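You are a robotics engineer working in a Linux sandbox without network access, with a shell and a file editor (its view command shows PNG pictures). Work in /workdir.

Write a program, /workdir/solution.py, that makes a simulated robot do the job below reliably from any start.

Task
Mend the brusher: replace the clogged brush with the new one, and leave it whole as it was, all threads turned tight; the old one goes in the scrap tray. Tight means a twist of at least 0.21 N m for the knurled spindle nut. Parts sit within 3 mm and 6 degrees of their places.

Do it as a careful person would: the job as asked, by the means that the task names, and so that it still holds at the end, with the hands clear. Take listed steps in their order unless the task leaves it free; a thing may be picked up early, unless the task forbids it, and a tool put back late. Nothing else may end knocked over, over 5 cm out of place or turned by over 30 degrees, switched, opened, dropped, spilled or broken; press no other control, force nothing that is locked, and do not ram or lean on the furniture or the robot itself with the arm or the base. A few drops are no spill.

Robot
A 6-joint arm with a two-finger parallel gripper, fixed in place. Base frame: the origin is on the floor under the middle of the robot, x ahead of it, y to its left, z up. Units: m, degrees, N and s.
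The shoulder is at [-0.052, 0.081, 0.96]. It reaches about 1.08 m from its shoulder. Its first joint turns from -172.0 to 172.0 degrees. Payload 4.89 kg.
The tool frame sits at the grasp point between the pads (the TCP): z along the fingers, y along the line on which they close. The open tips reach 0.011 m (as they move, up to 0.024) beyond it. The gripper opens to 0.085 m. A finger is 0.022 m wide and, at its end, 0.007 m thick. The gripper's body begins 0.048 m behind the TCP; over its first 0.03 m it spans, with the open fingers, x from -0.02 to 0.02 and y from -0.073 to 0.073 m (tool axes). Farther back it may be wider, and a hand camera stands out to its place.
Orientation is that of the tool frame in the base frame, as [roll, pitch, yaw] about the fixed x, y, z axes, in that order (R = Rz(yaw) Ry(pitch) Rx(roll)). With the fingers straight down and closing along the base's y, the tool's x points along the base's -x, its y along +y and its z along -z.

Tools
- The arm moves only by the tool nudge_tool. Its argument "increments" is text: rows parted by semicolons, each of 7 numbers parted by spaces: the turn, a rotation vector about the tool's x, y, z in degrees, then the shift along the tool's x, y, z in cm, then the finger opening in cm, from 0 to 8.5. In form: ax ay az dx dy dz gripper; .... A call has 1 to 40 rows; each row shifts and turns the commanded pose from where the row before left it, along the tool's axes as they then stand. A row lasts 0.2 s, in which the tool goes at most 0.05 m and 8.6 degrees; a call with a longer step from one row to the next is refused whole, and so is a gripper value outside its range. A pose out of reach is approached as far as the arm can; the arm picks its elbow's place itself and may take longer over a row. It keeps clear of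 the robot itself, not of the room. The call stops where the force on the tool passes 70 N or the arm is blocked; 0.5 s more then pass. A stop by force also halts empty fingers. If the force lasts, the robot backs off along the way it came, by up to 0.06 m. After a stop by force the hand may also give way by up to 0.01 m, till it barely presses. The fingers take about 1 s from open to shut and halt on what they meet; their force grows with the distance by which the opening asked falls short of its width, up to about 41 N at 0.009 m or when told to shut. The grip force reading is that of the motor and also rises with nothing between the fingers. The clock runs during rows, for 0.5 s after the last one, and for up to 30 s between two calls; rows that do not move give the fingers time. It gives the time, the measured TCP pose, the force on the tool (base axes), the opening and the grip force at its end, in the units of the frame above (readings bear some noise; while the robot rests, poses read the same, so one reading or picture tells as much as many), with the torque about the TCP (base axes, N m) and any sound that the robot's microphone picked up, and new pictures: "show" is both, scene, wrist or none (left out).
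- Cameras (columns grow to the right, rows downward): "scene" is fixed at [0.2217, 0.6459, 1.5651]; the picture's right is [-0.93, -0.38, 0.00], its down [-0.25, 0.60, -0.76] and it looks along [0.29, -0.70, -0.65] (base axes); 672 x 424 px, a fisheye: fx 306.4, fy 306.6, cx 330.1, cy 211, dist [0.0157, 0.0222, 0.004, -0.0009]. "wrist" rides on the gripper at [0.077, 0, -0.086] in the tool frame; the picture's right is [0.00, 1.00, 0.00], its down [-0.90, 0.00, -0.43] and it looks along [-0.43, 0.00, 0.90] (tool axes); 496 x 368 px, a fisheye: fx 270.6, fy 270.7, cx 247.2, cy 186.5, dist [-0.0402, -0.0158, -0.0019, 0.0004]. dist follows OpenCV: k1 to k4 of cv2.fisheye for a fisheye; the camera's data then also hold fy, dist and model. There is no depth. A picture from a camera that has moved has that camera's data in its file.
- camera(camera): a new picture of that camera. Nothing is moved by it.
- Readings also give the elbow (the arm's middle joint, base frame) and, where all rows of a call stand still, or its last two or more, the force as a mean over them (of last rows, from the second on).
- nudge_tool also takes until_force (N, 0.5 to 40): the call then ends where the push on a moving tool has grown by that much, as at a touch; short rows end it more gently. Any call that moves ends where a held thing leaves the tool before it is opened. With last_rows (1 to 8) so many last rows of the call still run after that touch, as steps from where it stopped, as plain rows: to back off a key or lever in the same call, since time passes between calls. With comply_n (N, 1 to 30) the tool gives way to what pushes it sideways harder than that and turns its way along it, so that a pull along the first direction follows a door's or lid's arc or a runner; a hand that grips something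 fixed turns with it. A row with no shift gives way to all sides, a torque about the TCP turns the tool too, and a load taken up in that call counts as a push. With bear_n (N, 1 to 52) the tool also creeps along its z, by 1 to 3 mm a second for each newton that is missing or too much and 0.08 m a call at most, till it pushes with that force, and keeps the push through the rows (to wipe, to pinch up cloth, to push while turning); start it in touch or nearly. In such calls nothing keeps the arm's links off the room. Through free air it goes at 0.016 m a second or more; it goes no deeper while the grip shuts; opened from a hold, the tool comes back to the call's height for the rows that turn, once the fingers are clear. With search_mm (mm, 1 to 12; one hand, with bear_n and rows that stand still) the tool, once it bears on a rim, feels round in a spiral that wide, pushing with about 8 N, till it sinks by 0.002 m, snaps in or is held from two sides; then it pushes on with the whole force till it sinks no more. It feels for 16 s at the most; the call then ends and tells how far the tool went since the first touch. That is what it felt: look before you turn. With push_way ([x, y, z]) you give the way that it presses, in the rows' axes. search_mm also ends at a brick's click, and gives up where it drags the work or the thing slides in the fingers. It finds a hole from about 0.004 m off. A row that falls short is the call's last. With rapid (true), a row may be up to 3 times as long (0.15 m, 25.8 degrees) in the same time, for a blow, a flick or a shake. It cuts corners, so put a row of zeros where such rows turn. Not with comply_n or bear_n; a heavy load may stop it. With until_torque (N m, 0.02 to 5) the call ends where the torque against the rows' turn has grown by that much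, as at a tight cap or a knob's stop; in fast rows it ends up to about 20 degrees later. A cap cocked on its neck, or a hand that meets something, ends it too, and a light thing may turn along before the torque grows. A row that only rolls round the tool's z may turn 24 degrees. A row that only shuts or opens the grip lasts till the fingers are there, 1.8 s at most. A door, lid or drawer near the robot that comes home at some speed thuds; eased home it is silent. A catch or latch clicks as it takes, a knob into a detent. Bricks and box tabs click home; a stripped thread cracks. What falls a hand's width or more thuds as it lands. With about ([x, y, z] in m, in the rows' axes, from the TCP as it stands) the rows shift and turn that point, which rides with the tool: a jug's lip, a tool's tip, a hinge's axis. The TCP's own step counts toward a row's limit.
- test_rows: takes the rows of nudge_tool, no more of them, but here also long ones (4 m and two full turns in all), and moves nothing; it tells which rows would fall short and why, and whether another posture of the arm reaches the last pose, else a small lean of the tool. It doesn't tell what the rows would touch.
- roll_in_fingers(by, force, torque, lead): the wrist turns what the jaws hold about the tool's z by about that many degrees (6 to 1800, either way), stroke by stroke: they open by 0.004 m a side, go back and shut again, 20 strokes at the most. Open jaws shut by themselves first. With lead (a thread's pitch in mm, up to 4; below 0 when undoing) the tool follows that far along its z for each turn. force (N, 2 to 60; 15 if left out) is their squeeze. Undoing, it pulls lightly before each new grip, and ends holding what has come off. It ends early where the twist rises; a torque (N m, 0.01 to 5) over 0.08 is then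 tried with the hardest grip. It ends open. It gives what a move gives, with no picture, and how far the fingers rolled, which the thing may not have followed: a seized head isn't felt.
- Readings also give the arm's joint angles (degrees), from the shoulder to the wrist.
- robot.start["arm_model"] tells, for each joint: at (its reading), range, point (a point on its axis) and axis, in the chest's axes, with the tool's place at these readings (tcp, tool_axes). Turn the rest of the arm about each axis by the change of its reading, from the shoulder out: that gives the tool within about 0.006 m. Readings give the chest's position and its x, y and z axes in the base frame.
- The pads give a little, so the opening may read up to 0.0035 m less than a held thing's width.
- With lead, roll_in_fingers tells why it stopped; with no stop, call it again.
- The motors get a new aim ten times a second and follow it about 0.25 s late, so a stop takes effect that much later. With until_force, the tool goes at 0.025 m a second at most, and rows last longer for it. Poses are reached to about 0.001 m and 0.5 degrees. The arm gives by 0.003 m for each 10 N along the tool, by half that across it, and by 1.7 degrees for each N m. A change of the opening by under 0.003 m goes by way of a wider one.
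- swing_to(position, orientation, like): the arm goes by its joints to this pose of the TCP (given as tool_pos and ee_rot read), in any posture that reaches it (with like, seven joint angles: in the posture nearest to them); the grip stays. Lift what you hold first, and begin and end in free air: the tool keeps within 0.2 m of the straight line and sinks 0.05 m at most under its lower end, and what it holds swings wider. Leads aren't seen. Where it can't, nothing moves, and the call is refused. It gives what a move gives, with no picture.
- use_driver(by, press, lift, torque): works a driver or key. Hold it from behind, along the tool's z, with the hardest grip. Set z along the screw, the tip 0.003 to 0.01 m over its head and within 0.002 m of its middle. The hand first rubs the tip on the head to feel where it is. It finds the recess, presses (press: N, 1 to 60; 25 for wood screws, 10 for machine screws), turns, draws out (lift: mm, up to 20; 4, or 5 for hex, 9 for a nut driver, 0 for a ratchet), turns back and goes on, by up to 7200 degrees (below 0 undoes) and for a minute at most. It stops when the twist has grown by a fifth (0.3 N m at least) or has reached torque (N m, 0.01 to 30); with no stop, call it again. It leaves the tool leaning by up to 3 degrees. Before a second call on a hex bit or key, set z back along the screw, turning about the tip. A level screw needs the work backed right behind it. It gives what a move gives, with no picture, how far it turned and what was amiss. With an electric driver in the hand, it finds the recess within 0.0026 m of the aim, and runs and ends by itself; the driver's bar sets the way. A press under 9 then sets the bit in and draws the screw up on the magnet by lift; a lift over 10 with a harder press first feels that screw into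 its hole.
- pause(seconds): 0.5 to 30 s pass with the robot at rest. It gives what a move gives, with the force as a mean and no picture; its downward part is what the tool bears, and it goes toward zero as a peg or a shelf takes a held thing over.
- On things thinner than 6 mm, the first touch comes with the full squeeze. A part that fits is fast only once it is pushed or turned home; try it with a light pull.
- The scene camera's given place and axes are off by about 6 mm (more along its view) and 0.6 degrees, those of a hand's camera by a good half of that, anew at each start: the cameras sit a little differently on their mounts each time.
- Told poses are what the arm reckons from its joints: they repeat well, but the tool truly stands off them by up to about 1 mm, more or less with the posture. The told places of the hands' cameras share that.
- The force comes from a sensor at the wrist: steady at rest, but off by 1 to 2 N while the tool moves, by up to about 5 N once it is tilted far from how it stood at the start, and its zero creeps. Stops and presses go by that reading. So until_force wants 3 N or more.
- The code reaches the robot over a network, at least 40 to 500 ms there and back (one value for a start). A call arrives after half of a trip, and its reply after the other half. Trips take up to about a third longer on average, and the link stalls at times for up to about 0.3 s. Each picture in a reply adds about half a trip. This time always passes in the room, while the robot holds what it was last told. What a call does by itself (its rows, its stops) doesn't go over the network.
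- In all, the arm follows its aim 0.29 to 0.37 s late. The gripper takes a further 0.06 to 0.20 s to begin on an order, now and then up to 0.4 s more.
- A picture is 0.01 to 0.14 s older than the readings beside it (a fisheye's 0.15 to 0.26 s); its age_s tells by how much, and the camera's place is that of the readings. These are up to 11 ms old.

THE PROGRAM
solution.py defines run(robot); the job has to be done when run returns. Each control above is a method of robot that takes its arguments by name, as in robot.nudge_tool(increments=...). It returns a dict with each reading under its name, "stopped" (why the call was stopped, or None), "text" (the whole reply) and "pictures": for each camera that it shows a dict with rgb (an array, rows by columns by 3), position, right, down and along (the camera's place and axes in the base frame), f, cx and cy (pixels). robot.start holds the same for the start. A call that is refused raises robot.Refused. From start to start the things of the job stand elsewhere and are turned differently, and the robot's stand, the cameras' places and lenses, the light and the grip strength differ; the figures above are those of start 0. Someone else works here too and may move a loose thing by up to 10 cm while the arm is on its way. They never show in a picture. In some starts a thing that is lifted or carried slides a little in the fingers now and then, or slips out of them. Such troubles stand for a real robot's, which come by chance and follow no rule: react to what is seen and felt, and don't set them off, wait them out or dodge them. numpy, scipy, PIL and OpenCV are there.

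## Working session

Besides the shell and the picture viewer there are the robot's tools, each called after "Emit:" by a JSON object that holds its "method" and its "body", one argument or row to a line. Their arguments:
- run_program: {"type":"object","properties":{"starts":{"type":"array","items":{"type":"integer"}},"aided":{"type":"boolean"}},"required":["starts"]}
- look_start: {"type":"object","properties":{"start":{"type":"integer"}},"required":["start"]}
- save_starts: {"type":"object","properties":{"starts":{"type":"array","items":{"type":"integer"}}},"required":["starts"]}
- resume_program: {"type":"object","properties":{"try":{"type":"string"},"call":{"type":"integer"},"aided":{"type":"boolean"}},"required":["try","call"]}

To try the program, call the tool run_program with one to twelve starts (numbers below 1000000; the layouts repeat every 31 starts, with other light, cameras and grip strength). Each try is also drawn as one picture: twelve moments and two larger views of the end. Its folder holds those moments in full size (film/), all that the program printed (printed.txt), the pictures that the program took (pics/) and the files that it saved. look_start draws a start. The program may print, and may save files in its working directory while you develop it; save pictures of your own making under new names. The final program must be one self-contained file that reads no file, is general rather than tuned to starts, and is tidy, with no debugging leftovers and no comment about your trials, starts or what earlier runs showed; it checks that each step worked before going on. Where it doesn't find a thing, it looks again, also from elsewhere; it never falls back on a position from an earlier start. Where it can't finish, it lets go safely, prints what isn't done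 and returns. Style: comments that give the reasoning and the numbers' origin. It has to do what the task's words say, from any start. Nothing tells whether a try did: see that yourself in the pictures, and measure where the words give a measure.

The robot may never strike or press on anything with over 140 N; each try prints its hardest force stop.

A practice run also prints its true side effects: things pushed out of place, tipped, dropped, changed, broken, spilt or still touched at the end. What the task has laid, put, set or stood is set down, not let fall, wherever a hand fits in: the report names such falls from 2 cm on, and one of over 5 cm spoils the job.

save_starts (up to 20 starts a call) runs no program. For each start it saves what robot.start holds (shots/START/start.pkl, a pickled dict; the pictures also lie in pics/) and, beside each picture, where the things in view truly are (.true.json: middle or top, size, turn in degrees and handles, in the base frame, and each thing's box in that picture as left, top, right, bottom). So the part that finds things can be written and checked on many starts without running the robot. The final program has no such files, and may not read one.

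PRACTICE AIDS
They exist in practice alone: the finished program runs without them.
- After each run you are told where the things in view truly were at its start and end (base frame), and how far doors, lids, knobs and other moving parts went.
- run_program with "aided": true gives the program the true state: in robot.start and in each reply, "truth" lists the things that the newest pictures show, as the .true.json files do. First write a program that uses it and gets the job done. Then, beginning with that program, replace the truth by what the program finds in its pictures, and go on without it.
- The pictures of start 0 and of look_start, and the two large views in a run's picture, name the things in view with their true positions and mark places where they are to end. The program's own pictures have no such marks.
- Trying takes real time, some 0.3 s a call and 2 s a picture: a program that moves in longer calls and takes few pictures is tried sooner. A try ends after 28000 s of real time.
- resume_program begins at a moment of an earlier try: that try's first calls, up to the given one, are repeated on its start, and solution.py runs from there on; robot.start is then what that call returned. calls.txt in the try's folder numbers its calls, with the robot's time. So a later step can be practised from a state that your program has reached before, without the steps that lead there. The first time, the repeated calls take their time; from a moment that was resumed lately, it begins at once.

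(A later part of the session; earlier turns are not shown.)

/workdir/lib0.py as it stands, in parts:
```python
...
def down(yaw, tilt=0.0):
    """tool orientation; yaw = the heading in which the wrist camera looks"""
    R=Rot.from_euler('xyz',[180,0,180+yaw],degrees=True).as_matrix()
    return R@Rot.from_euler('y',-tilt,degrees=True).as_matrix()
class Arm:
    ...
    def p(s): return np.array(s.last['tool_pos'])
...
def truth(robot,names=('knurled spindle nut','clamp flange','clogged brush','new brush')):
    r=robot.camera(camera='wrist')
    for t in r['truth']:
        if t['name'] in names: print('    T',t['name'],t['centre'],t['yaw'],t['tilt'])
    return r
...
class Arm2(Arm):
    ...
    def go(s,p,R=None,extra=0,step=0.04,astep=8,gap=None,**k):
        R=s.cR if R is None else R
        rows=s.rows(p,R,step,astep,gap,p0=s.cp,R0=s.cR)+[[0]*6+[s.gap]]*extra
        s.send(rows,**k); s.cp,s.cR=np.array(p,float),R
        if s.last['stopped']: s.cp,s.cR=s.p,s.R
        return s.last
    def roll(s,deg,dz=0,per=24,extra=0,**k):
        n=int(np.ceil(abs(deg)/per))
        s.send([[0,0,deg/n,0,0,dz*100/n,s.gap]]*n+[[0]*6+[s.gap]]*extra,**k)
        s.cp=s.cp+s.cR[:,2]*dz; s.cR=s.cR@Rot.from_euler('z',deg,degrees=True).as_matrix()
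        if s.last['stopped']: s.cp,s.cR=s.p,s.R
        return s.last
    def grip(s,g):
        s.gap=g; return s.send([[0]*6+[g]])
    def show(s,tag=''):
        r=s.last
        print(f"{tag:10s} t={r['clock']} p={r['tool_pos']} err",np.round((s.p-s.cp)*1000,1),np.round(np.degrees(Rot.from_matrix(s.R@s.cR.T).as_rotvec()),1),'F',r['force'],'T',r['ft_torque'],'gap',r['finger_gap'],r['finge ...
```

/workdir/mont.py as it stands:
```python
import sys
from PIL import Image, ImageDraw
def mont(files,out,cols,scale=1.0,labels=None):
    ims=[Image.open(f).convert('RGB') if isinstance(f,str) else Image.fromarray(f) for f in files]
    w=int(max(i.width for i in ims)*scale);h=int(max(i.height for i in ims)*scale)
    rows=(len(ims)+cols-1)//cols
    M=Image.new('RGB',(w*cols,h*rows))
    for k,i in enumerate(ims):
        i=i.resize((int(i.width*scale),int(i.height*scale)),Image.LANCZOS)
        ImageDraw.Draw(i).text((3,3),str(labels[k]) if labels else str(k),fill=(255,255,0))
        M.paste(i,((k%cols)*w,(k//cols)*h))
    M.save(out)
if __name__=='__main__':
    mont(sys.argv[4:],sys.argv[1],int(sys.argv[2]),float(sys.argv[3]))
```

```bash
cd /workdir; cat lib0.py > solution.py; cat >> solution.py <<'E'
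def run(robot):
    robot.start=robot.pause(seconds=0.5)
    a=Arm2(robot); a.gap=2.0
    a.roll(200,1.75e-3*200/360); a.show()
    a.grip(4.2); a.roll(-200); a.grip(2.0); a.show()
    tot=200
    for i in range(60):
        a.roll(4,extra=2); tot+=4; a.show(str(tot))
        if a.last['ft_torque'][2]>0.5: break
    truth(robot)
    for i in range(3):
        a.roll(0.01,extra=2); a.show('hold')
    a.grip(4.2); a.show('open'); truth(robot); a.grip(2.0); a.show('grip')
    for i in range(25):
        a.roll(-1,extra=2); a.show('back')
    truth(robot)
E
```

```text
(no output)
```

Emit:
{"method": "resume_program", "body": {
  "try": "009_start0",
  "call": 198,
  "aided": true
}}

```text
start 0: the program ran to its end; ended at 453 s after 89 calls; force stops 0; side effects: bm nut is still touched; picture: runs/010_start0/film.png
truly, at the start (base frame, m): new brush middle [0.773, 0.413, 0.752], turned -49.0 degrees; clamp flange middle [0.67, 0.458, 0.861], turned -45.0 degrees; knurled spindle nut middle [0.67, 0.458, 0.874], turned -45.0 degrees; clogged brush middle [0.67, 0.458, 0.844], turned -45.0 degrees; scrap tray top [0.565, 0.684, 0.744], turned -6.0 degrees; blue plug middle [0.246, 0.671, 0.747], turned -45.0 degrees
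truly, at the end (base frame, m): new brush middle [0.671, 0.458, 0.844], turned -49.0 degrees; clamp flange middle [0.671, 0.458, 0.861], turned -52.0 degrees; knurled spindle nut middle [0.67, 0.458, 0.874], turned -112.0 degrees; clogged brush middle [0.565, 0.683, 0.756], turned -45.0 degrees; scrap tray top [0.565, 0.684, 0.744], turned -6.0 degrees; scrap tray middle [0.565, 0.684, 0.755], turned -6.0 degrees; leaflet middle [0.827, 0.745, 0.873], turned -39.0 degrees
3] gap 0.0305 40.8 j6 44.6  
back       t=432.5 p=[0.6703, 0.4589, 0.894] err [ 0.2  0.2 -0.5] [ 0.   0.2 -0.4] F [-1.5, 3.2, 0.1] T [-0.14, 0.11, -0.26] gap 0.0305 40.5 j6 43.4  
back       t=434.0 p=[0.6703, 0.4589, 0.894] err [ 0.2  0.2 -0.5] [ 0.   0.2 -0.4] F [-1.8, 3.2, -0.5] T [-0.2, 0.08, -0.24] gap 0.0305 40.6 j6 42.4  
back       t=435.4 p=[0.6704, 0.4588, 0.894] err [ 0.3  0.1 -0.5] [ 0.1  0.3 -0.3] F [-0.4, 5.4, -0.2] T [-0.29, -0.2, -0.13] gap 0.0305 40.4 j6 41.3  
back       t=436.8 p=[0.6703, 0.4588, 0.894] err [ 0.2  0.1 -0.5] [ 0.   0.3 -0.5] F [-2.0, 4.1, -0.5] T [0.2, -0.23, -0.1] gap 0.0305 40.5 j6 40.5  
back       t=438.3 p=[0.6704, 0.4588, 0.894] err [ 0.3  0.1 -0.5] [ 0.1  0.3 -0.1] F [-1.8, 2.4, 0.1] T [0.0, 0.08, -0.16] gap 0.0305 40.6 j6 39.0  
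back       t=439.7 p=[0.6703, 0.4588, 0.894] err [ 0.2  0.1 -0.5] [ 0.1  0.2 -0.2] F [-2.3, 5.1, -0.3] T [0.21, -0.12, -0.1] gap 0.0305 40.2 j6 38.2  
back       t=441.2 p=[0.6703, 0.4588, 0.894] err [ 0.2  0.1 -0.5] [ 0.   0.2 -0.1] F [-2.5, 3.4, 0.3] T [0.21, 0.05, -0.18] gap 0.0305 40.3 j6 37.1  
back       t=442.6 p=[0.6703, 0.4588, 0.894] err [ 0.2  0.1 -0.5] [ 0.   0.2 -0.2] F [-2.4, 5.1, -0.5] T [0.25, -0.04, -0.09] gap 0.0305 40.6 j6 36.2  
back       t=444.1 p=[0.6703, 0.4588, 0.894] err [ 0.2  0.1 -0.5] [ 0.   0.2 -0.3] F [-2.3, 3.6, -0.7] T [-0.24, -0.23, -0.06] gap 0.0305 40.9 j6 35.2  
back       t=445.5 p=[0.6703, 0.4588, 0.894] err [ 0.2  0.1 -0.5] [ 0.   0.2 -0.1] F [-2.1, 3.3, -0.6] T [0.11, -0.08, -0.11] gap 0.0305 40.6 j6 34.0  
back       t=447.0 p=[0.6704, 0.4588, 0.894] err [ 0.3  0.1 -0.5] [ 0.   0.3 -0.1] F [-2.4, 5.9, -0.6] T [-0.23, -0.22, -0.05] gap 0.0305 40.7 j6 33.1  
back       t=448.4 p=[0.6704, 0.4588, 0.894] err [ 0.3  0.1 -0.5] [ 0.   0.3 -0.1] F [-2.3, 4.9, 0.2] T [0.09, -0.03, -0.08] gap 0.0305 40.3 j6 32.1  
back       t=449.8 p=[0.6704, 0.4588, 0.894] err [ 0.3  0.1 -0.5] [ 0.   0.3 -0.2] F [-1.6, 3.7, 0.1] T [-0.24, -0.1, -0.04] gap 0.0305 40.8 j6 31.1  
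back       t=451.3 p=[0.6704, 0.4588, 0.894] err [ 0.3  0.1 -0.5] [ 0.   0.3 -0.2] F [-2.2, 4.0, -0.6] T [0.13, -0.04, -0.04] gap 0.0305 40.6 j6 30.2  
back       t=452.7 p=[0.6704, 0.4588, 0.894] err [ 0.3  0.1 -0.5] [ 0.   0.4 -0.3] F [-2.3, 5.4, -0.7] T [-0.3, -0.17, -0.02] gap 0.0305 41.2 j6 29.2  
    T new brush [0.671, 0.458, 0.844] -49.0 0
    T clamp flange [0.671, 0.458, 0.861] -52.0 0
    T knurled spindle nut [0.67, 0.458, 0.874] -112.0 0
    T clogged brush [0.565, 0.683, 0.756] -45.0 0
```

```bash
cd /workdir; d=$(ls -d runs/* | tail -1); echo $d; cat $d/printed.txt | cut -c1-10,45-
```

```text
runs/010_start0
          ] err [ 0.8 -0.3  0.1] [-0.   0.1  0.3] F [2.4, 2.7, -0.1] T [-0.07, -0.08, 0.02] gap 0.0305 41.1 j6 49.7  
          ] err [ 0.2 -0.   0.6] [ 0.   0.1 -0. ] F [-0.8, 2.7, -0.2] T [0.03, -0.18, 0.01] gap 0.0321 40.5 j6 -150.0  
204       ] err [ 0.2 -0.   0.6] [-0.   0.1  0.1] F [-0.5, 2.5, 0.4] T [-0.03, 0.0, 0.0] gap 0.0321 40.8 j6 -146.1  
208        err [-0.  -0.   0.5] [-0.   0.1  0.4] F [-0.4, 3.8, 0.4] T [-0.13, -0.07, 0.01] gap 0.0321 40.5 j6 -142.4  
212       ] err [-0.  -0.   0.4] [-0.1  0.1  0.2] F [-0.8, 4.3, 0.7] T [-0.23, -0.13, 0.03] gap 0.0321 40.7 j6 -138.2  
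216       ] err [-0.  -0.   0.4] [-0.1  0.2  0.1] F [-1.6, 3.2, 0.2] T [-0.11, -0.16, 0.02] gap 0.0321 41.1 j6 -134.1  
220       ] err [ 0.1 -0.   0.4] [-0.1  0.2  0.2] F [-0.8, 2.8, 0.0] T [0.0, -0.04, 0.02] gap 0.0321 41.1 j6 -130.2  
224       ] err [ 0.1 -0.   0.4] [-0.1  0.2 -0. ] F [2.2, 4.9, -0.1] T [-0.05, -0.03, 0.02] gap 0.0321 40.4 j6 -126.0  
228       ] err [0.1 0.1 0.4] [-0.1  0.2  0.2] F [2.0, 4.4, -0.3] T [0.03, -0.04, 0.01] gap 0.0321 40.7 j6 -122.2  
232       ] err [0.1 0.1 0.4] [-0.1  0.2  0.2] F [1.6, 5.5, 0.2] T [-0.13, -0.1, 0.02] gap 0.0321 41.4 j6 -118.2  
236       ] err [0.1 0.1 0.3] [-0.   0.3  0.2] F [2.2, 4.8, -0.4] T [-0.03, -0.01, 0.04] gap 0.0321 41.0 j6 -114.2  
240       ] err [0.1 0.1 0.3] [-0.   0.3  0.1] F [2.4, 5.1, -0.2] T [-0.08, 0.03, 0.01] gap 0.0321 40.7 j6 -110.1  
244       ] err [0.1 0.1 0.3] [-0.   0.3  0.2] F [2.8, 5.6, 0.1] T [-0.12, 0.03, 0.03] gap 0.0321 40.5 j6 -106.2  
248       ] err [0.2 0.1 0.3] [-0.1  0.3  0. ] F [1.9, 4.9, -0.3] T [-0.05, -0.06, 0.02] gap 0.0321 41.0 j6 -102.1  
252       ] err [0.2 0.1 0.3] [0.  0.4 0.2] F [2.5, 5.3, 0.0] T [-0.09, 0.01, 0.03] gap 0.0321 40.6 j6 -98.2  
256       ] err [0.2 0.1 0.2] [-0.1  0.3  0.2] F [2.5, 4.5, 0.3] T [0.04, 0.0, 0.03] gap 0.0321 40.8 j6 -94.2  
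260       ] err [0.3 0.1 0.2] [0.  0.4 0.1] F [2.8, 5.3, 0.4] T [-0.03, -0.02, 0.01] gap 0.0321 40.5 j6 -90.1  
264       ] err [0.3 0.1 0.2] [-0.   0.3  0.2] F [1.7, 5.4, 0.2] T [-0.07, -0.16, 0.02] gap 0.0321 41.3 j6 -86.2  
268       ] err [0.3 0.2 0.2] [-0.1  0.3  0.2] F [1.7, 4.3, 0.6] T [0.17, -0.02, 0.03] gap 0.0321 41.4 j6 -82.2  
272       ] err [0.3 0.1 0.2] [-0.   0.3  0.2] F [2.0, 4.9, 0.2] T [-0.03, -0.03, 0.02] gap 0.0321 41.0 j6 -78.2  
276       ] err [0.3 0.1 0.1] [0.1 0.3 0. ] F [1.4, 4.9, 0.1] T [-0.06, -0.1, 0.02] gap 0.0321 41.0 j6 -74.0  
280       ] err [0.3 0.1 0.1] [0.  0.2 0.2] F [1.7, 4.6, 0.0] T [0.16, -0.01, 0.02] gap 0.0321 41.3 j6 -70.2  
284       ] err [0.3 0.1 0.1] [ 0.   0.3 -0.1] F [1.7, 4.7, 0.0] T [0.14, 0.03, 0.04] gap 0.0321 40.9 j6 -65.9  
288       ] err [0.3 0.1 0.1] [0.1 0.3 0.3] F [1.6, 4.5, 0.3] T [0.03, -0.08, 0.02] gap 0.0321 40.8 j6 -62.3  
292       ] err [0.4 0.1 0.1] [0.  0.3 0.1] F [2.6, 4.5, 0.0] T [0.21, 0.05, 0.04] gap 0.0321 40.7 j6 -58.1  
296       ] err [0.4 0.1 0.1] [0.  0.3 0.3] F [2.3, 4.2, 0.2] T [0.24, 0.12, 0.01] gap 0.0321 40.9 j6 -54.4  
300       ] err [ 0.4  0.1 -0. ] [0.1 0.4 0.2] F [2.3, 4.1, 0.2] T [0.21, 0.12, 0.03] gap 0.0321 40.9 j6 -50.2  
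304       ] err [ 0.4  0.1 -0. ] [0.1 0.4 0. ] F [1.8, 4.4, 0.4] T [0.19, 0.01, 0.04] gap 0.0321 40.9 j6 -46.1  
308       ] err [ 0.5  0.1 -0. ] [0.  0.5 0.1] F [1.6, 5.5, 0.0] T [0.1, 0.03, 0.02] gap 0.0321 40.1 j6 -42.2  
312       ] err [ 0.5  0.1 -0. ] [ 0.   0.5 -0.1] F [2.2, 4.7, -0.4] T [0.11, 0.04, 0.0] gap 0.0321 40.8 j6 -38.0  
316       ] err [ 0.8  0.2 -0.2] [0.1 0.5 0.1] F [2.8, 4.3, 0.5] T [0.28, 0.13, 0.02] gap 0.0321 41.0 j6 -34.2  
320        err [ 0.9  0.2 -0.2] [0.1 0.5 0.3] F [2.2, 4.7, -0.3] T [0.15, 0.03, 0.02] gap 0.0321 41.2 j6 -30.4  
324        err [ 0.9  0.2 -0.2] [0.1 0.4 0.2] F [2.3, 4.5, -0.4] T [0.2, 0.08, 0.03] gap 0.0321 40.5 j6 -26.2  
328        err [ 0.9  0.2 -0.2] [0.1 0.4 0.1] F [2.2, 4.2, -0.3] T [0.21, 0.07, 0.01] gap 0.0321 40.8 j6 -22.1  
332        err [ 0.9  0.1 -0.2] [0.1 0.4 0.3] F [2.3, 4.3, -0.3] T [0.2, 0.09, 0.02] gap 0.0321 40.9 j6 -18.4  
336        err [ 0.9  0.1 -0.3] [0.3 0.4 0.1] F [2.4, 3.7, -0.6] T [0.31, 0.11, 0.02] gap 0.0321 39.7 j6 -14.2  
340        err [ 0.9 -0.  -0.3] [0.3 0.4 0.3] F [1.9, 4.3, 0.2] T [0.28, 0.09, 0.02] gap 0.0321 41.3 j6 -10.4  
344       ] err [ 0.8 -0.  -0.3] [0.4 0.3 0.1] F [1.8, 4.1, -0.1] T [0.22, 0.0, 0.02] gap 0.0321 40.9 j6 -6.3  
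348       ] err [ 0.8 -0.  -0.3] [0.4 0.2 0.3] F [1.7, 4.6, 0.1] T [0.24, -0.03, 0.02] gap 0.0321 40.5 j6 -2.4  
352       ] err [ 0.8 -0.  -0.3] [0.3 0.3 0.1] F [1.5, 4.7, 0.0] T [0.16, 0.01, 0.02] gap 0.0321 40.5 j6 1.8  
356       ] err [ 0.8 -0.  -0.4] [0.3 0.1 0.2] F [2.1, 4.3, -0.8] T [0.22, -0.02, 0.04] gap 0.0321 41.0 j6 5.7  
360       ] err [ 0.8 -0.  -0.4] [0.3 0.1 0.3] F [2.2, 5.0, -0.9] T [0.11, -0.02, 0.04] gap 0.0321 40.6 j6 9.6  
364       ] err [ 0.8 -0.  -0.4] [0.1 0.2 0.3] F [2.0, 4.7, 0.1] T [0.13, -0.11, 0.09] gap 0.0321 41.0 j6 13.6  
368       ] err [ 0.8 -0.  -0.4] [0.1 0.  0.6] F [2.4, 4.4, 0.3] T [0.23, 0.0, 0.1] gap 0.0321 41.1 j6 17.4  
372       ] err [ 0.8 -0.  -0.4] [0.1 0.2 0.7] F [0.7, 4.3, -0.7] T [0.05, -0.33, 0.22] gap 0.0321 41.1 j6 21.2  
376       ] err [ 0.6 -0.  -0.4] [0.  0.1 0.5] F [1.9, 4.2, -0.7] T [0.12, -0.19, 0.3] gap 0.0321 41.5 j6 25.5  
380       ] err [-0.6 -0.2 -0.3] [0.1 0.2 0.8] F [-1.1, 4.0, -0.4] T [0.04, -0.14, 0.28] gap 0.0321 40.2 j6 29.1  
384       ] err [-0.7 -0.  -0.3] [-0.1  0.   0.6] F [-1.3, 3.2, 0.4] T [-0.12, -0.01, 0.2] gap 0.0316 40.1 j6 33.5  
388       ] err [-0.9 -0.  -0.3] [0.  0.2 0.6] F [-0.7, 4.0, -0.1] T [-0.09, -0.07, 0.21] gap 0.0316 40.3 j6 37.4  
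392       ] err [-0.8  0.1 -0.3] [0.1 0.2 0.2] F [-0.8, 3.4, -0.1] T [0.01, -0.07, 0.03] gap 0.0313 41.0 j6 41.7  
396       ] err [-0.6  0.1 -0.3] [-0.   0.1  0.6] F [-0.5, 3.6, -0.5] T [0.0, -0.17, 0.19] gap 0.0305 40.8 j6 45.5  
400       ] err [-0.4  0.1 -0.3] [0.  0.2 0.9] F [-0.4, 4.0, 0.4] T [0.06, -0.19, 0.45] gap 0.0305 40.6 j6 49.1  
404       ] err [-0.3  0.1 -0.3] [0.1 0.2 1. ] F [-1.4, 3.4, 0.0] T [0.23, -0.42, 0.51] gap 0.0308 40.5 j6 52.9  
    T new 0
    T clam.0 0
    T knur4] -133.0 0
    T clog5.0 0
hold      ] err [-0.3 -0.  -0.3] [0.2 0.2 0.6] F [1.5, 4.7, -0.5] T [-0.13, -0.01, 0.27] gap 0.0308 40.9 j6 53.4  
hold      ] err [-0.3 -0.  -0.3] [0.2 0.2 0.5] F [-1.6, 2.8, 1.4] T [-0.26, 0.33, 0.19] gap 0.0308 40.7 j6 53.5  
hold      ] err [-0.3 -0.  -0.4] [0.1 0.2 0.5] F [-3.0, 2.1, 1.4] T [0.25, -0.2, 0.18] gap 0.0308 41.1 j6 53.5  
open      ] err [-0.3  0.1 -0.3] [0.1 0.2 0.5] F [-0.5, 0.5, -0.5] T [-0.07, -0.08, -0.01] gap 0.0416 0.0 j6 53.4  
    T new 0
    T clam.0 0
    T knur4] -133.0 0
    T clog5.0 0
grip      ] err [-0.3  0.1 -0.3] [0.1 0.2 0.6] F [-1.7, 0.0, 0.5] T [0.21, -0.38, 0.08] gap 0.0308 40.8 j6 53.3  
back      ] err [-0.3  0.1 -0.3] [-0.1  0.1  0.1] F [-1.4, 2.4, -0.1] T [0.36, -0.22, 0.04] gap 0.0305 40.8 j6 53.0  
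back      ] err [-0.2  0.1 -0.3] [-0.   0.1 -0.2] F [-1.7, 3.1, -0.2] T [0.19, -0.27, -0.18] gap 0.0305 40.4 j6 52.3  
back      ] err [-0.2 -0.  -0.3] [-0.   0.1 -0.5] F [-0.6, 3.6, -0.8] T [0.13, -0.39, -0.13] gap 0.0305 40.5 j6 51.5  
back      err [-0.1 -0.1 -0.3] [ 0.1  0.1 -0.5] F [0.3, 3.5, -0.8] T [-0.15, 0.15, -0.33] gap 0.0305 40.2 j6 50.4  
back       err [ 0.2  0.2 -0.5] [ 0.   0.2 -0.7] F [-1.8, 2.3, -0.2] T [0.44, -0.21, -0.33] gap 0.0305 40.8 j6 49.7  
back       err [ 0.2  0.2 -0.5] [ 0.   0.2 -0.7] F [-2.7, 2.9, 0.8] T [0.03, -0.15, -0.4] gap 0.0305 41.1 j6 48.7  
back       err [ 0.2  0.2 -0.5] [ 0.   0.2 -0.7] F [-2.1, 3.5, -0.4] T [0.03, -0.3, -0.29] gap 0.0305 40.8 j6 47.6  
back       err [ 0.2  0.2 -0.5] [ 0.1  0.2 -0.6] F [-0.3, 4.3, -0.5] T [-0.09, -0.12, -0.32] gap 0.0305 40.2 j6 46.6  
back       err [ 0.2  0.2 -0.5] [ 0.   0.2 -0.5] F [-2.8, 2.6, 0.8] T [0.09, 0.08, -0.3] gap 0.0305 40.4 j6 45.5  
back       err [ 0.2  0.2 -0.5] [ 0.   0.2 -0.6] F [-0.5, 3.8, 0.1] T [0.02, -0.22, -0.3] gap 0.0305 40.8 j6 44.6  
back       err [ 0.2  0.2 -0.5] [ 0.   0.2 -0.4] F [-1.5, 3.2, 0.1] T [-0.14, 0.11, -0.26] gap 0.0305 40.5 j6 43.4  
back       err [ 0.2  0.2 -0.5] [ 0.   0.2 -0.4] F [-1.8, 3.2, -0.5] T [-0.2, 0.08, -0.24] gap 0.0305 40.6 j6 42.4  
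back       err [ 0.3  0.1 -0.5] [ 0.1  0.3 -0.3] F [-0.4, 5.4, -0.2] T [-0.29, -0.2, -0.13] gap 0.0305 40.4 j6 41.3  
back       err [ 0.2  0.1 -0.5] [ 0.   0.3 -0.5] F [-2.0, 4.1, -0.5] T [0.2, -0.23, -0.1] gap 0.0305 40.5 j6 40.5  
back       err [ 0.3  0.1 -0.5] [ 0.1  0.3 -0.1] F [-1.8, 2.4, 0.1] T [0.0, 0.08, -0.16] gap 0.0305 40.6 j6 39.0  
back       err [ 0.2  0.1 -0.5] [ 0.1  0.2 -0.2] F [-2.3, 5.1, -0.3] T [0.21, -0.12, -0.1] gap 0.0305 40.2 j6 38.2  
back       err [ 0.2  0.1 -0.5] [ 0.   0.2 -0.1] F [-2.5, 3.4, 0.3] T [0.21, 0.05, -0.18] gap 0.0305 40.3 j6 37.1  
back       err [ 0.2  0.1 -0.5] [ 0.   0.2 -0.2] F [-2.4, 5.1, -0.5] T [0.25, -0.04, -0.09] gap 0.0305 40.6 j6 36.2  
back       err [ 0.2  0.1 -0.5] [ 0.   0.2 -0.3] F [-2.3, 3.6, -0.7] T [-0.24, -0.23, -0.06] gap 0.0305 40.9 j6 35.2  
back       err [ 0.2  0.1 -0.5] [ 0.   0.2 -0.1] F [-2.1, 3.3, -0.6] T [0.11, -0.08, -0.11] gap 0.0305 40.6 j6 34.0  
back       err [ 0.3  0.1 -0.5] [ 0.   0.3 -0.1] F [-2.4, 5.9, -0.6] T [-0.23, -0.22, -0.05] gap 0.0305 40.7 j6 33.1  
back       err [ 0.3  0.1 -0.5] [ 0.   0.3 -0.1] F [-2.3, 4.9, 0.2] T [0.09, -0.03, -0.08] gap 0.0305 40.3 j6 32.1  
back       err [ 0.3  0.1 -0.5] [ 0.   0.3 -0.2] F [-1.6, 3.7, 0.1] T [-0.24, -0.1, -0.04] gap 0.0305 40.8 j6 31.1  
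back       err [ 0.3  0.1 -0.5] [ 0.   0.3 -0.2] F [-2.2, 4.0, -0.6] T [0.13, -0.04, -0.04] gap 0.0305 40.6 j6 30.2  
back       err [ 0.3  0.1 -0.5] [ 0.   0.4 -0.3] F [-2.3, 5.4, -0.7] T [-0.3, -0.17, -0.02] gap 0.0305 41.2 j6 29.2  
    T new 0
    T clam.0 0
    T knur4] -112.0 0
    T clog5.0 0
```

```bash
cd /workdir; cat lib0.py > solution.py; cat >> solution.py <<'E'
import pickle
def run(robot):
    a=Arm2(robot); log=[]; T={}
    def shot(tag):
        r=robot.camera(camera='wrist')
        for t in r['truth']: T[t['name']]=t
        log.append((tag,r['pictures']['wrist'],{k:a.last[k] for k in('tool_pos','ee_rot','finger_gap','joint angles')}))
    for t in robot.start['truth']: T[t['name']]=t
    az=np.degrees(np.arctan2(a.p[1],a.p[0]))
    p0=a.p
    for d in (0,50,-50):
        a.go(p0,down(az+d,25)); shot(f'pan{d}')
    B=np.array(T['knurled spindle nut']['centre'])*[1,1,0]
    az=np.degrees(np.arctan2(B[1],B[0])); f=B/np.linalg.norm(B)
    a.go(B-0.12*f+1.1*Z,down(az)); shot('near')
    a.go(B+0.08*f+1.1*Z,down(az)); shot('survey')
    a.go(B+0.99*Z); shot('high')
    a.go(B+0.92*Z); shot('cal0')
    a.roll(120); shot('cal1')
    a.roll(-240); shot('cal2')
    a.go(B+0.99*Z); shot('high2')
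    a.go(B+0.99*Z,down(az),gap=0); a.grip(0)
    a.go(B+0.92*Z,step=0.02)
    a.go(B+0.90*Z,until_force=4,step=0.002); a.show('touch'); log.append(('touch',None,a.last['tool_pos']))
    a.go(B+0.95*Z,gap=5.5)
    N=np.array(T['new brush']['centre'])*[1,1,0]
    h=np.degrees(np.arctan2(*(B-N)[1::-1])); h=az+np.clip((h-az+180)%360-180,-120,120)
    a.go(N+0.95*Z,down(h)); shot('newhigh')
    a.go(N+0.82*Z); shot('newlow')
    robot.camera(camera='scene')
    a.go(N+0.95*Z)
    t=T['scrap tray']; N=np.array(t.get('top',t.get('centre')))*[1,1,0]
    a.go(N+0.95*Z,down(az)); shot('tray')
    print({k:(v.get('centre'),v.get('top'),v['size'],v['yaw']) for k,v in T.items() if k=='leaflet'})
    pickle.dump((log,T),open('data.pkl','wb'))
E
```

```text
(no output)
```

Emit:
{"method": "run_program", "body": {
  "starts": [1,2,4,5,6,8,9,10,13,15,18,21],
  "aided": true
}}

```text
start 1: the program ran to its end; ended at 44 s after 33 calls; force stops 0; side effects: none; picture: runs/011_start1/film.png
truly, at the start (base frame, m): new brush middle [0.846, 0.306, 0.752], turned 73.0 degrees; clamp flange middle [0.776, 0.423, 0.861], turned -45.0 degrees; knurled spindle nut middle [0.776, 0.423, 0.874], turned -45.0 degrees; clogged brush middle [0.776, 0.423, 0.844], turned -45.0 degrees; scrap tray top [0.689, 0.578, 0.744], turned -65.0 degrees
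truly, at the end (base frame, m): new brush middle [0.846, 0.306, 0.752], turned 73.0 degrees; clamp flange middle [0.776, 0.423, 0.861], turned -45.0 degrees; knurled spindle nut middle [0.776, 0.423, 0.874], turned -45.0 degrees; clogged brush middle [0.776, 0.423, 0.844], turned -45.0 degrees; scrap tray top [0.689, 0.578, 0.744], turned -65.0 degrees; scrap tray middle [0.689, 0.578, 0.755], turned -65.0 degrees; yellow plug middle [0.409, 0.692, 0.747], turned -45.0 degrees; blue plug middle [0.352, 0.635, 0.747], turned -45.0 degrees; red plug middle [0.409, 0.748, 0.747], turned -45.0 degrees; green plug middle [0.352, 0.692, 0.747], turned -45.0 degrees; leaflet middle [0.965, 0.661, 0.873], turned -28.0 degrees
touch      t=31.8 p=[0.7085, 0.3866, 0.8993] err [-67.5 -36.4  -0.7] [ 0.2 -0.1  0.1] F [0.2, -0.6, 0.4] T [0.08, 0.03, 0.0] gap 0.0 33.7 j6 -8.2  
{'leaflet': ([0.965, 0.661, 0.873], None, [0.42, 0.193, 0.265], -28.0)}

start 2: the program ran to its end; ended at 42 s after 33 calls; force stops 0; side effects: none; picture: runs/011_start2/film.png
truly, at the start (base frame, m): new brush middle [0.767, 0.323, 0.752], turned 1.0 degrees; clamp flange middle [0.741, 0.458, 0.861], turned -45.0 degrees; clogged brush middle [0.741, 0.458, 0.844], turned -45.0 degrees; scrap tray top [0.578, 0.554, 0.744], turned -28.0 degrees
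truly, at the end (base frame, m): new brush middle [0.767, 0.323, 0.752], turned 1.0 degrees; clogged brush middle [0.741, 0.458, 0.844], turned -45.0 degrees; scrap tray top [0.578, 0.554, 0.744], turned -28.0 degrees; scrap tray middle [0.578, 0.554, 0.755], turned -28.0 degrees; blue plug middle [0.317, 0.671, 0.747], turned -45.0 degrees; yellow plug middle [0.373, 0.727, 0.747], turned -45.0 degrees; green plug middle [0.317, 0.727, 0.747], turned -45.0 degrees; red plug middle [0.373, 0.784, 0.747], turned -45.0 degrees; leaflet middle [0.906, 0.646, 0.873], turned -41.0 degrees
touch      t=31.2 p=[0.6842, 0.4235, 0.8998] err [-56.8 -34.5  -0.2] [-0.2 -0.1  0.1] F [0.1, -0.1, -0.2] T [0.02, 0.02, 0.01] gap 0.0 26.5 j6 -7.8  
{'leaflet': ([0.906, 0.646, 0.873], None, [0.42, 0.193, 0.265], -41.0)}

start 4: the program ran to its end; ended at 47 s after 33 calls; force stops 0; side effects: none; picture: runs/011_start4/film.png
truly, at the start (base frame, m): new brush middle [0.916, 0.273, 0.752], turned 172.0 degrees; clamp flange middle [0.741, 0.459, 0.861], turned -45.0 degrees; knurled spindle nut middle [0.741, 0.459, 0.874], turned -45.0 degrees; clogged brush middle [0.741, 0.459, 0.844], turned -45.0 degrees; scrap tray top [0.627, 0.667, 0.744], turned -31.0 degrees
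truly, at the end (base frame, m): new brush middle [0.916, 0.273, 0.752], turned 172.0 degrees; clamp flange middle [0.741, 0.459, 0.861], turned -45.0 degrees; knurled spindle nut middle [0.741, 0.459, 0.874], turned -45.0 degrees; clogged brush middle [0.741, 0.459, 0.844], turned -45.0 degrees; scrap tray top [0.627, 0.667, 0.744], turned -31.0 degrees; scrap tray middle [0.627, 0.667, 0.755], turned -31.0 degrees; yellow plug middle [0.373, 0.727, 0.747], turned -45.0 degrees; red plug middle [0.373, 0.784, 0.747], turned -45.0 degrees; blue plug middle [0.316, 0.671, 0.747], turned -45.0 degrees; green plug middle [0.316, 0.727, 0.747], turned -45.0 degrees; leaflet middle [0.897, 0.769, 0.873], turned -45.0 degrees
touch      t=35.1 p=[0.6852, 0.4239, 0.8993] err [-55.8 -35.1  -0.7] [ 0.1 -0.2  0. ] F [0.0, -0.7, 0.5] T [0.1, 0.01, 0.02] gap 0.0 31.7 j6 -7.8  
{'leaflet': ([0.897, 0.769, 0.873], None, [0.42, 0.193, 0.265], -45.0)}

start 5: the program ran to its end; ended at 42 s after 33 calls; force stops 0; side effects: none; picture: runs/011_start5/film.png
truly, at the start (base frame, m): new brush middle [0.747, 0.312, 0.752], turned -105.0 degrees; clamp flange middle [0.741, 0.458, 0.861], turned -45.0 degrees; knurled spindle nut middle [0.741, 0.458, 0.874], turned -45.0 degrees; clogged brush middle [0.741, 0.458, 0.844], turned -45.0 degrees; scrap tray top [0.556, 0.503, 0.744], turned -27.0 degrees
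truly, at the end (base frame, m): new brush middle [0.747, 0.312, 0.752], turned -105.0 degrees; knurled spindle nut middle [0.741, 0.458, 0.874], turned -45.0 degrees; scrap tray top [0.556, 0.503, 0.744], turned -27.0 degrees; scrap tray middle [0.556, 0.503, 0.755], turned -27.0 degrees; blue plug middle [0.317, 0.671, 0.747], turned -45.0 degrees; yellow plug middle [0.373, 0.727, 0.747], turned -45.0 degrees; green plug middle [0.317, 0.727, 0.747], turned -45.0 degrees; red plug middle [0.373, 0.784, 0.747], turned -45.0 degrees
touch      t=31.7 p=[0.6843, 0.4228, 0.8992] err [-56.7 -35.2  -0.8] [-0.1  0.  -0. ] F [-0.1, -0.8, -0.3] T [0.12, 0.02, 0.02] gap 0.0 30.2 j6 -7.8  
{'leaflet': ([0.979, 0.675, 0.873], None, [0.42, 0.193, 0.265], -56.0)}

start 6: the program ran to its end; ended at 43 s after 33 calls; force stops 0; side effects: none; picture: runs/011_start6/film.png
truly, at the start (base frame, m): new brush middle [0.883, 0.308, 0.752], turned -70.0 degrees; clamp flange middle [0.776, 0.423, 0.861], turned -45.0 degrees; knurled spindle nut middle [0.776, 0.423, 0.874], turned -45.0 degrees; clogged brush middle [0.776, 0.423, 0.844], turned -45.0 degrees; scrap tray top [0.579, 0.522, 0.744], turned -62.0 degrees
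truly, at the end (base frame, m): new brush middle [0.883, 0.308, 0.752], turned -70.0 degrees; clamp flange middle [0.776, 0.423, 0.861], turned -45.0 degrees; knurled spindle nut middle [0.776, 0.423, 0.874], turned -45.0 degrees; clogged brush middle [0.776, 0.423, 0.844], turned -45.0 degrees; scrap tray top [0.579, 0.522, 0.744], turned -62.0 degrees; scrap tray middle [0.579, 0.522, 0.755], turned -62.0 degrees; blue plug middle [0.352, 0.635, 0.747], turned -45.0 degrees; yellow plug middle [0.408, 0.692, 0.747], turned -45.0 degrees; green plug middle [0.352, 0.692, 0.747], turned -45.0 degrees; red plug middle [0.408, 0.748, 0.747], turned -45.0 degrees
touch      t=31.4 p=[0.7087, 0.3863, 0.8987] err [-67.3 -36.7  -1.3] [ 0.2 -0.2 -0.1] F [-0.5, -0.1, -0.4] T [0.04, -0.07, 0.01] gap 0.0 25.8 j6 -8.0  
{'leaflet': ([0.979, 0.583, 0.873], None, [0.42, 0.193, 0.265], -56.0)}

start 8: the program ran to its end; ended at 40 s after 33 calls; force stops 0; side effects: none; picture: runs/011_start8/film.png
truly, at the start (base frame, m): new brush middle [0.673, 0.312, 0.752], turned -21.0 degrees; clamp flange middle [0.6, 0.458, 0.861], turned -45.0 degrees; knurled spindle nut middle [0.6, 0.458, 0.874], turned -45.0 degrees; clogged brush middle [0.6, 0.458, 0.844], turned -45.0 degrees; scrap tray top [0.409, 0.598, 0.744], turned -76.0 degrees; blue plug middle [0.175, 0.671, 0.747], turned -45.0 degrees; green plug middle [0.175, 0.727, 0.747], turned -45.0 degrees; yellow plug middle [0.232, 0.727, 0.747], turned -45.0 degrees
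truly, at the end (base frame, m): new brush middle [0.673, 0.312, 0.752], turned -21.0 degrees; clamp flange middle [0.6, 0.458, 0.861], turned -45.0 degrees; knurled spindle nut middle [0.6, 0.458, 0.874], turned -45.0 degrees; clogged brush middle [0.6, 0.458, 0.844], turned -45.0 degrees; scrap tray top [0.409, 0.598, 0.744], turned -76.0 degrees; scrap tray middle [0.409, 0.598, 0.755], turned -76.0 degrees; yellow plug middle [0.232, 0.727, 0.747], turned -45.0 degrees; blue plug middle [0.175, 0.671, 0.747], turned -45.0 degrees; red plug middle [0.232, 0.784, 0.747], turned -45.0 degrees; green plug middle [0.175, 0.727, 0.747], turned -45.0 degrees; leaflet middle [0.758, 0.715, 0.873], turned -51.0 degrees
touch      t=29.9 p=[0.5992, 0.4578, 0.9068] err [0. 0. 0.] [0. 0. 0.] F [0.2, 0.0, 0.8] T [-0.02, 0.03, 0.01] gap 0.0 28.0 j6 -8.1 stopped in row 9: the force on the tool changed by as much as was aske 
{'leaflet': ([0.758, 0.715, 0.873], None, [0.42, 0.193, 0.265], -51.0)}

start 9: the program ran to its end; ended at 51 s after 33 calls; force stops 0; side effects: none; picture: runs/011_start9/film.png
truly, at the start (base frame, m): new brush middle [0.85, -0.472, 0.752], turned -126.0 degrees; clamp flange middle [0.898, -0.2, 0.861], turned -90.0 degrees; knurled spindle nut middle [0.898, -0.2, 0.874], turned -90.0 degrees; clogged brush middle [0.898, -0.2, 0.844], turned -90.0 degrees; scrap tray top [0.932, -0.019, 0.744], turned -127.0 degrees
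truly, at the end (base frame, m): new brush middle [0.85, -0.472, 0.752], turned -126.0 degrees; clamp flange middle [0.898, -0.2, 0.861], turned -90.0 degrees; knurled spindle nut middle [0.898, -0.2, 0.874], turned -90.0 degrees; clogged brush middle [0.898, -0.2, 0.844], turned -90.0 degrees; scrap tray top [0.932, -0.019, 0.744], turned -127.0 degrees; scrap tray middle [0.932, -0.019, 0.755], turned -127.0 degrees; yellow plug middle [0.828, 0.25, 0.747], turned -90.0 degrees; blue plug middle [0.748, 0.25, 0.747], turned -90.0 degrees; green plug middle [0.788, 0.29, 0.747], turned -90.0 degrees; red plug middle [0.868, 0.29, 0.747], turned -90.0 degrees; leaflet middle [1.188, -0.069, 0.873], turned -77.0 degrees
touch      t=37.6 p=[0.7944, -0.1769, 0.8989] err [-103.6   23.1   -1.1] [-0.2  0.   0.3] F [0.5, 0.4, 0.2] T [-0.06, 0.07, 0.0] gap 0.0 34.1 j6 -11.4  
{'leaflet': ([1.188, -0.069, 0.873], None, [0.42, 0.193, 0.265], -77.0)}

start 10: the program ran to its end; ended at 41 s after 33 calls; force stops 0; side effects: none; picture: runs/011_start10/film.png
truly, at the start (base frame, m): new brush middle [0.75, 0.301, 0.752], turned 112.0 degrees; clamp flange middle [0.776, 0.423, 0.861], turned -45.0 degrees; knurled spindle nut middle [0.776, 0.423, 0.874], turned -45.0 degrees; clogged brush middle [0.776, 0.423, 0.844], turned -45.0 degrees; scrap tray top [0.636, 0.513, 0.744], turned -25.0 degrees
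truly, at the end (base frame, m): new brush middle [0.75, 0.301, 0.752], turned 112.0 degrees; knurled spindle nut middle [0.776, 0.423, 0.874], turned -45.0 degrees; clogged brush middle [0.776, 0.423, 0.844], turned -45.0 degrees; scrap tray top [0.636, 0.513, 0.744], turned -25.0 degrees; scrap tray middle [0.636, 0.513, 0.755], turned -25.0 degrees; yellow plug middle [0.409, 0.692, 0.747], turned -45.0 degrees; blue plug middle [0.352, 0.635, 0.747], turned -45.0 degrees; green plug middle [0.352, 0.692, 0.747], turned -45.0 degrees; red plug middle [0.409, 0.748, 0.747], turned -45.0 degrees; leaflet middle [0.965, 0.621, 0.873], turned -62.0 degrees
touch      t=31.5 p=[0.7091, 0.3864, 0.9002] err [-66.9 -36.6   0.2] [-0.1 -0.3  0.2] F [-0.5, -0.1, 0.9] T [0.01, -0.09, 0.0] gap 0.0 32.8 j6 -8.2  
{'leaflet': ([0.965, 0.621, 0.873], None, [0.42, 0.193, 0.265], -62.0)}

start 13: the program ran to its end; ended at 47 s after 33 calls; force stops 0; side effects: none; picture: runs/011_start13/film.png
truly, at the start (base frame, m): new brush middle [0.866, 0.183, 0.752], turned -28.0 degrees; clamp flange middle [0.706, 0.423, 0.861], turned -45.0 degrees; knurled spindle nut middle [0.706, 0.423, 0.874], turned -45.0 degrees; clogged brush middle [0.706, 0.423, 0.844], turned -45.0 degrees; scrap tray top [0.58, 0.568, 0.744], turned -65.0 degrees
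truly, at the end (base frame, m): new brush middle [0.866, 0.183, 0.752], turned -28.0 degrees; clamp flange middle [0.706, 0.423, 0.861], turned -45.0 degrees; knurled spindle nut middle [0.706, 0.423, 0.874], turned -45.0 degrees; clogged brush middle [0.706, 0.423, 0.844], turned -45.0 degrees; scrap tray top [0.58, 0.568, 0.744], turned -65.0 degrees; scrap tray middle [0.58, 0.568, 0.755], turned -65.0 degrees; leaflet middle [0.861, 0.67, 0.873], turned -59.0 degrees; yellow plug middle [0.338, 0.692, 0.747], turned -45.0 degrees; red plug middle [0.338, 0.748, 0.747], turned -45.0 degrees; blue plug middle [0.281, 0.635, 0.747], turned -45.0 degrees; green plug middle [0.281, 0.692, 0.747], turned -45.0 degrees
touch      t=34.0 p=[0.6914, 0.4146, 0.9068] err [0. 0. 0.] [0. 0. 0.] F [-0.6, 0.3, -0.2] T [-0.05, -0.11, 0.01] gap 0.0 29.1 j6 -7.8 stopped in row 10: the force on the tool changed by as much as was ask 
{'leaflet': ([0.861, 0.67, 0.873], None, [0.42, 0.193, 0.265], -59.0)}

start 15: the program ran to its end; ended at 47 s after 33 calls; force stops 0; side effects: none; picture: runs/011_start15/film.png
truly, at the start (base frame, m): new brush middle [0.804, 0.44, 0.752], turned 41.0 degrees; clogged brush middle [0.706, 0.564, 0.844], turned -45.0 degrees; scrap tray top [0.509, 0.661, 0.744], turned -35.0 degrees
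truly, at the end (base frame, m): new brush middle [0.804, 0.44, 0.752], turned 41.0 degrees; clamp flange middle [0.706, 0.564, 0.861], turned -45.0 degrees; knurled spindle nut middle [0.706, 0.564, 0.874], turned -45.0 degrees; clogged brush middle [0.706, 0.564, 0.844], turned -45.0 degrees; scrap tray top [0.509, 0.661, 0.744], turned -35.0 degrees; scrap tray middle [0.509, 0.661, 0.755], turned -35.0 degrees; blue plug middle [0.281, 0.777, 0.747], turned -45.0 degrees; yellow plug middle [0.338, 0.833, 0.747], turned -45.0 degrees; green plug middle [0.281, 0.833, 0.747], turned -45.0 degrees; red plug middle [0.338, 0.89, 0.747], turned -45.0 degrees
touch      t=34.5 p=[0.5968, 0.5301, 0.8997] err [-109.2  -33.9   -0.3] [-0.  -0.3  6.7] F [-0.4, -0.4, 0.4] T [0.05, -0.06, 0.02] gap 0.0 29.7 j6 -10.9  
{'leaflet': ([0.884, 0.734, 0.873], None, [0.42, 0.193, 0.265], -42.0)}

start 18: the program ran to its end; ended at 55 s after 33 calls; force stops 0; side effects: none; picture: runs/011_start18/film.png
truly, at the start (base frame, m): new brush middle [0.82, 0.241, 0.752], turned 146.0 degrees; clamp flange middle [0.741, 0.317, 0.861], turned -45.0 degrees; knurled spindle nut middle [0.741, 0.317, 0.874], turned -45.0 degrees; clogged brush middle [0.741, 0.317, 0.844], turned -45.0 degrees; scrap tray top [0.61, 0.425, 0.744], turned -69.0 degrees
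truly, at the end (base frame, m): new brush middle [0.82, 0.241, 0.752], turned 146.0 degrees; clamp flange middle [0.741, 0.317, 0.861], turned -45.0 degrees; knurled spindle nut middle [0.741, 0.317, 0.874], turned -45.0 degrees; clogged brush middle [0.741, 0.317, 0.844], turned -45.0 degrees; scrap tray top [0.61, 0.425, 0.744], turned -69.0 degrees; scrap tray middle [0.61, 0.425, 0.755], turned -69.0 degrees; leaflet middle [0.921, 0.51, 0.873], turned -32.0 degrees; yellow plug middle [0.373, 0.586, 0.747], turned -45.0 degrees; blue plug middle [0.316, 0.529, 0.747], turned -45.0 degrees; red plug middle [0.373, 0.642, 0.747], turned -45.0 degrees; green plug middle [0.316, 0.586, 0.747], turned -45.0 degrees
touch      t=38.8 p=[0.7405, 0.3171, 0.9061] err [0. 0. 0.] [0. 0. 0.] F [0.1, 0.0, 0.9] T [0.03, -0.01, 0.01] gap 0.0 30.1 j6 -8.7 stopped in row 10: the force on the tool changed by as much as was ask 
{'leaflet': ([0.921, 0.51, 0.873], None, [0.42, 0.193, 0.265], -32.0)}

start 21: the program ran to its end; ended at 56 s after 33 calls; force stops 0; side effects: none; picture: runs/011_start21/film.png
truly, at the start (base frame, m): new brush middle [0.913, 0.215, 0.752], turned 160.0 degrees; clamp flange middle [0.776, 0.352, 0.861], turned -45.0 degrees; knurled spindle nut middle [0.776, 0.352, 0.874], turned -45.0 degrees; clogged brush middle [0.776, 0.352, 0.844], turned -45.0 degrees; scrap tray top [0.604, 0.406, 0.744], turned -10.0 degrees
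truly, at the end (base frame, m): new brush middle [0.913, 0.215, 0.752], turned 160.0 degrees; clamp flange middle [0.776, 0.352, 0.861], turned -45.0 degrees; knurled spindle nut middle [0.776, 0.352, 0.874], turned -45.0 degrees; clogged brush middle [0.776, 0.352, 0.844], turned -45.0 degrees; scrap tray top [0.604, 0.406, 0.744], turned -10.0 degrees; scrap tray middle [0.604, 0.406, 0.755], turned -10.0 degrees; blue plug middle [0.352, 0.565, 0.747], turned -45.0 degrees; yellow plug middle [0.408, 0.621, 0.747], turned -45.0 degrees; green plug middle [0.352, 0.621, 0.747], turned -45.0 degrees; red plug middle [0.408, 0.678, 0.747], turned -45.0 degrees
touch      t=40.4 p=[0.7373, 0.3337, 0.9002] err [-38.7 -18.3   0.2] [-0.  -0.1  0. ] F [-0.4, -0.4, 0.5] T [0.07, -0.07, 0.02] gap 0.0 28.7 j6 -8.4  
{'leaflet': ([0.96, 0.581, 0.873], None, [0.42, 0.193, 0.265], -63.0)}
```

```bash
cd /workdir; ls runs; cat runs/01[1-9]_*/printed.txt runs/02*/printed.txt | cut -c1-200; ls runs/011*
```

```text
002_start1
004_start0
005_start0
006_start0
007_start0
008_start0
009_start0
010_start0
011_start1
011_start10
011_start13
011_start15
011_start18
011_start2
011_start21
011_start4
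011_start5
011_start6
011_start8
011_start9
touch      t=31.8 p=[0.7085, 0.3866, 0.8993] err [-67.5 -36.4  -0.7] [ 0.2 -0.1  0.1] F [0.2, -0.6, 0.4] T [0.08, 0.03, 0.0] gap 0.0 33.7 j6 -8.2  
{'leaflet': ([0.965, 0.661, 0.873], None, [0.42, 0.193, 0.265], -28.0)}
touch      t=31.5 p=[0.7091, 0.3864, 0.9002] err [-66.9 -36.6   0.2] [-0.1 -0.3  0.2] F [-0.5, -0.1, 0.9] T [0.01, -0.09, 0.0] gap 0.0 32.8 j6 -8.2  
{'leaflet': ([0.965, 0.621, 0.873], None, [0.42, 0.193, 0.265], -62.0)}
touch      t=34.0 p=[0.6914, 0.4146, 0.9068] err [0. 0. 0.] [0. 0. 0.] F [-0.6, 0.3, -0.2] T [-0.05, -0.11, 0.01] gap 0.0 29.1 j6 -7.8 stopped in row 10: the force on the tool changed by as much as wa
{'leaflet': ([0.861, 0.67, 0.873], None, [0.42, 0.193, 0.265], -59.0)}
touch      t=34.5 p=[0.5968, 0.5301, 0.8997] err [-109.2  -33.9   -0.3] [-0.  -0.3  6.7] F [-0.4, -0.4, 0.4] T [0.05, -0.06, 0.02] gap 0.0 29.7 j6 -10.9  
{'leaflet': ([0.884, 0.734, 0.873], None, [0.42, 0.193, 0.265], -42.0)}
touch      t=38.8 p=[0.7405, 0.3171, 0.9061] err [0. 0. 0.] [0. 0. 0.] F [0.1, 0.0, 0.9] T [0.03, -0.01, 0.01] gap 0.0 30.1 j6 -8.7 stopped in row 10: the force on the tool changed by as much as was a
{'leaflet': ([0.921, 0.51, 0.873], None, [0.42, 0.193, 0.265], -32.0)}
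touch      t=31.2 p=[0.6842, 0.4235, 0.8998] err [-56.8 -34.5  -0.2] [-0.2 -0.1  0.1] F [0.1, -0.1, -0.2] T [0.02, 0.02, 0.01] gap 0.0 26.5 j6 -7.8  
{'leaflet': ([0.906, 0.646, 0.873], None, [0.42, 0.193, 0.265], -41.0)}
touch      t=40.4 p=[0.7373, 0.3337, 0.9002] err [-38.7 -18.3   0.2] [-0.  -0.1  0. ] F [-0.4, -0.4, 0.5] T [0.07, -0.07, 0.02] gap 0.0 28.7 j6 -8.4  
{'leaflet': ([0.96, 0.581, 0.873], None, [0.42, 0.193, 0.265], -63.0)}
touch      t=35.1 p=[0.6852, 0.4239, 0.8993] err [-55.8 -35.1  -0.7] [ 0.1 -0.2  0. ] F [0.0, -0.7, 0.5] T [0.1, 0.01, 0.02] gap 0.0 31.7 j6 -7.8  
{'leaflet': ([0.897, 0.769, 0.873], None, [0.42, 0.193, 0.265], -45.0)}
touch      t=31.7 p=[0.6843, 0.4228, 0.8992] err [-56.7 -35.2  -0.8] [-0.1  0.  -0. ] F [-0.1, -0.8, -0.3] T [0.12, 0.02, 0.02] gap 0.0 30.2 j6 -7.8  
{'leaflet': ([0.979, 0.675, 0.873], None, [0.42, 0.193, 0.265], -56.0)}
touch      t=31.4 p=[0.7087, 0.3863, 0.8987] err [-67.3 -36.7  -1.3] [ 0.2 -0.2 -0.1] F [-0.5, -0.1, -0.4] T [0.04, -0.07, 0.01] gap 0.0 25.8 j6 -8.0  
{'leaflet': ([0.979, 0.583, 0.873], None, [0.42, 0.193, 0.265], -56.0)}
touch      t=29.9 p=[0.5992, 0.4578, 0.9068] err [0. 0. 0.] [0. 0. 0.] F [0.2, 0.0, 0.8] T [-0.02, 0.03, 0.01] gap 0.0 28.0 j6 -8.1 stopped in row 9: the force on the tool changed by as much as was as
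{'leaflet': ([0.758, 0.715, 0.873], None, [0.42, 0.193, 0.265], -51.0)}
touch      t=37.6 p=[0.7944, -0.1769, 0.8989] err [-103.6   23.1   -1.1] [-0.2  0.   0.3] F [0.5, 0.4, 0.2] T [-0.06, 0.07, 0.0] gap 0.0 34.1 j6 -11.4  
{'leaflet': ([1.188, -0.069, 0.873], None, [0.42, 0.193, 0.265], -77.0)}
runs/011_start1:
calls.txt
data.pkl
film
film.png
pics
printed.txt
solution.py

runs/011_start10:
calls.txt
data.pkl
film
film.png
pics
printed.txt
solution.py

runs/011_start13:
calls.txt
data.pkl
film
film.png
pics
printed.txt
solution.py

runs/011_start15:
calls.txt
data.pkl
film
film.png
pics
printed.txt
solution.py

runs/011_start18:
calls.txt
data.pkl
film
film.png
pics
printed.txt
solution.py

runs/011_start2:
calls.txt
data.pkl
film
film.png
pics
printed.txt
solution.py

runs/011_start21:
calls.txt
data.pkl
film
film.png
pics
printed.txt
solution.py

runs/011_start4:
calls.txt
data.pkl
film
film.png
pics
printed.txt
solution.py

runs/011_start5:
calls.txt
data.pkl
film
film.png
pics
printed.txt
solution.py

runs/011_start6:
calls.txt
data.pkl
film
film.png
pics
printed.txt
solution.py

runs/011_start8:
calls.txt
data.pkl
film
film.png
pics
printed.txt
solution.py

runs/011_start9:
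calls.txt
data.pkl
film
film.png
pics
printed.txt
solution.pycat: 'runs/02*/printed.txt': No such file or directory
```

```bash
cd /workdir; python3 -c "
from mont import mont; import glob,pickle
ims=[];lab=[]
for s in (1,4,6,9,13):
    log,T=pickle.load(open(f'runs/011_start{s}/data.pkl','rb'))
    for tag,p,_ in log:
        if tag in('pan0','near','cal0','cal1'): ims.append(p['rgb']);lab.append(f'{s} {tag}')
mont(ims,'tmp/a.png',4,0.9,lab)"
```

```text
(no output)
```

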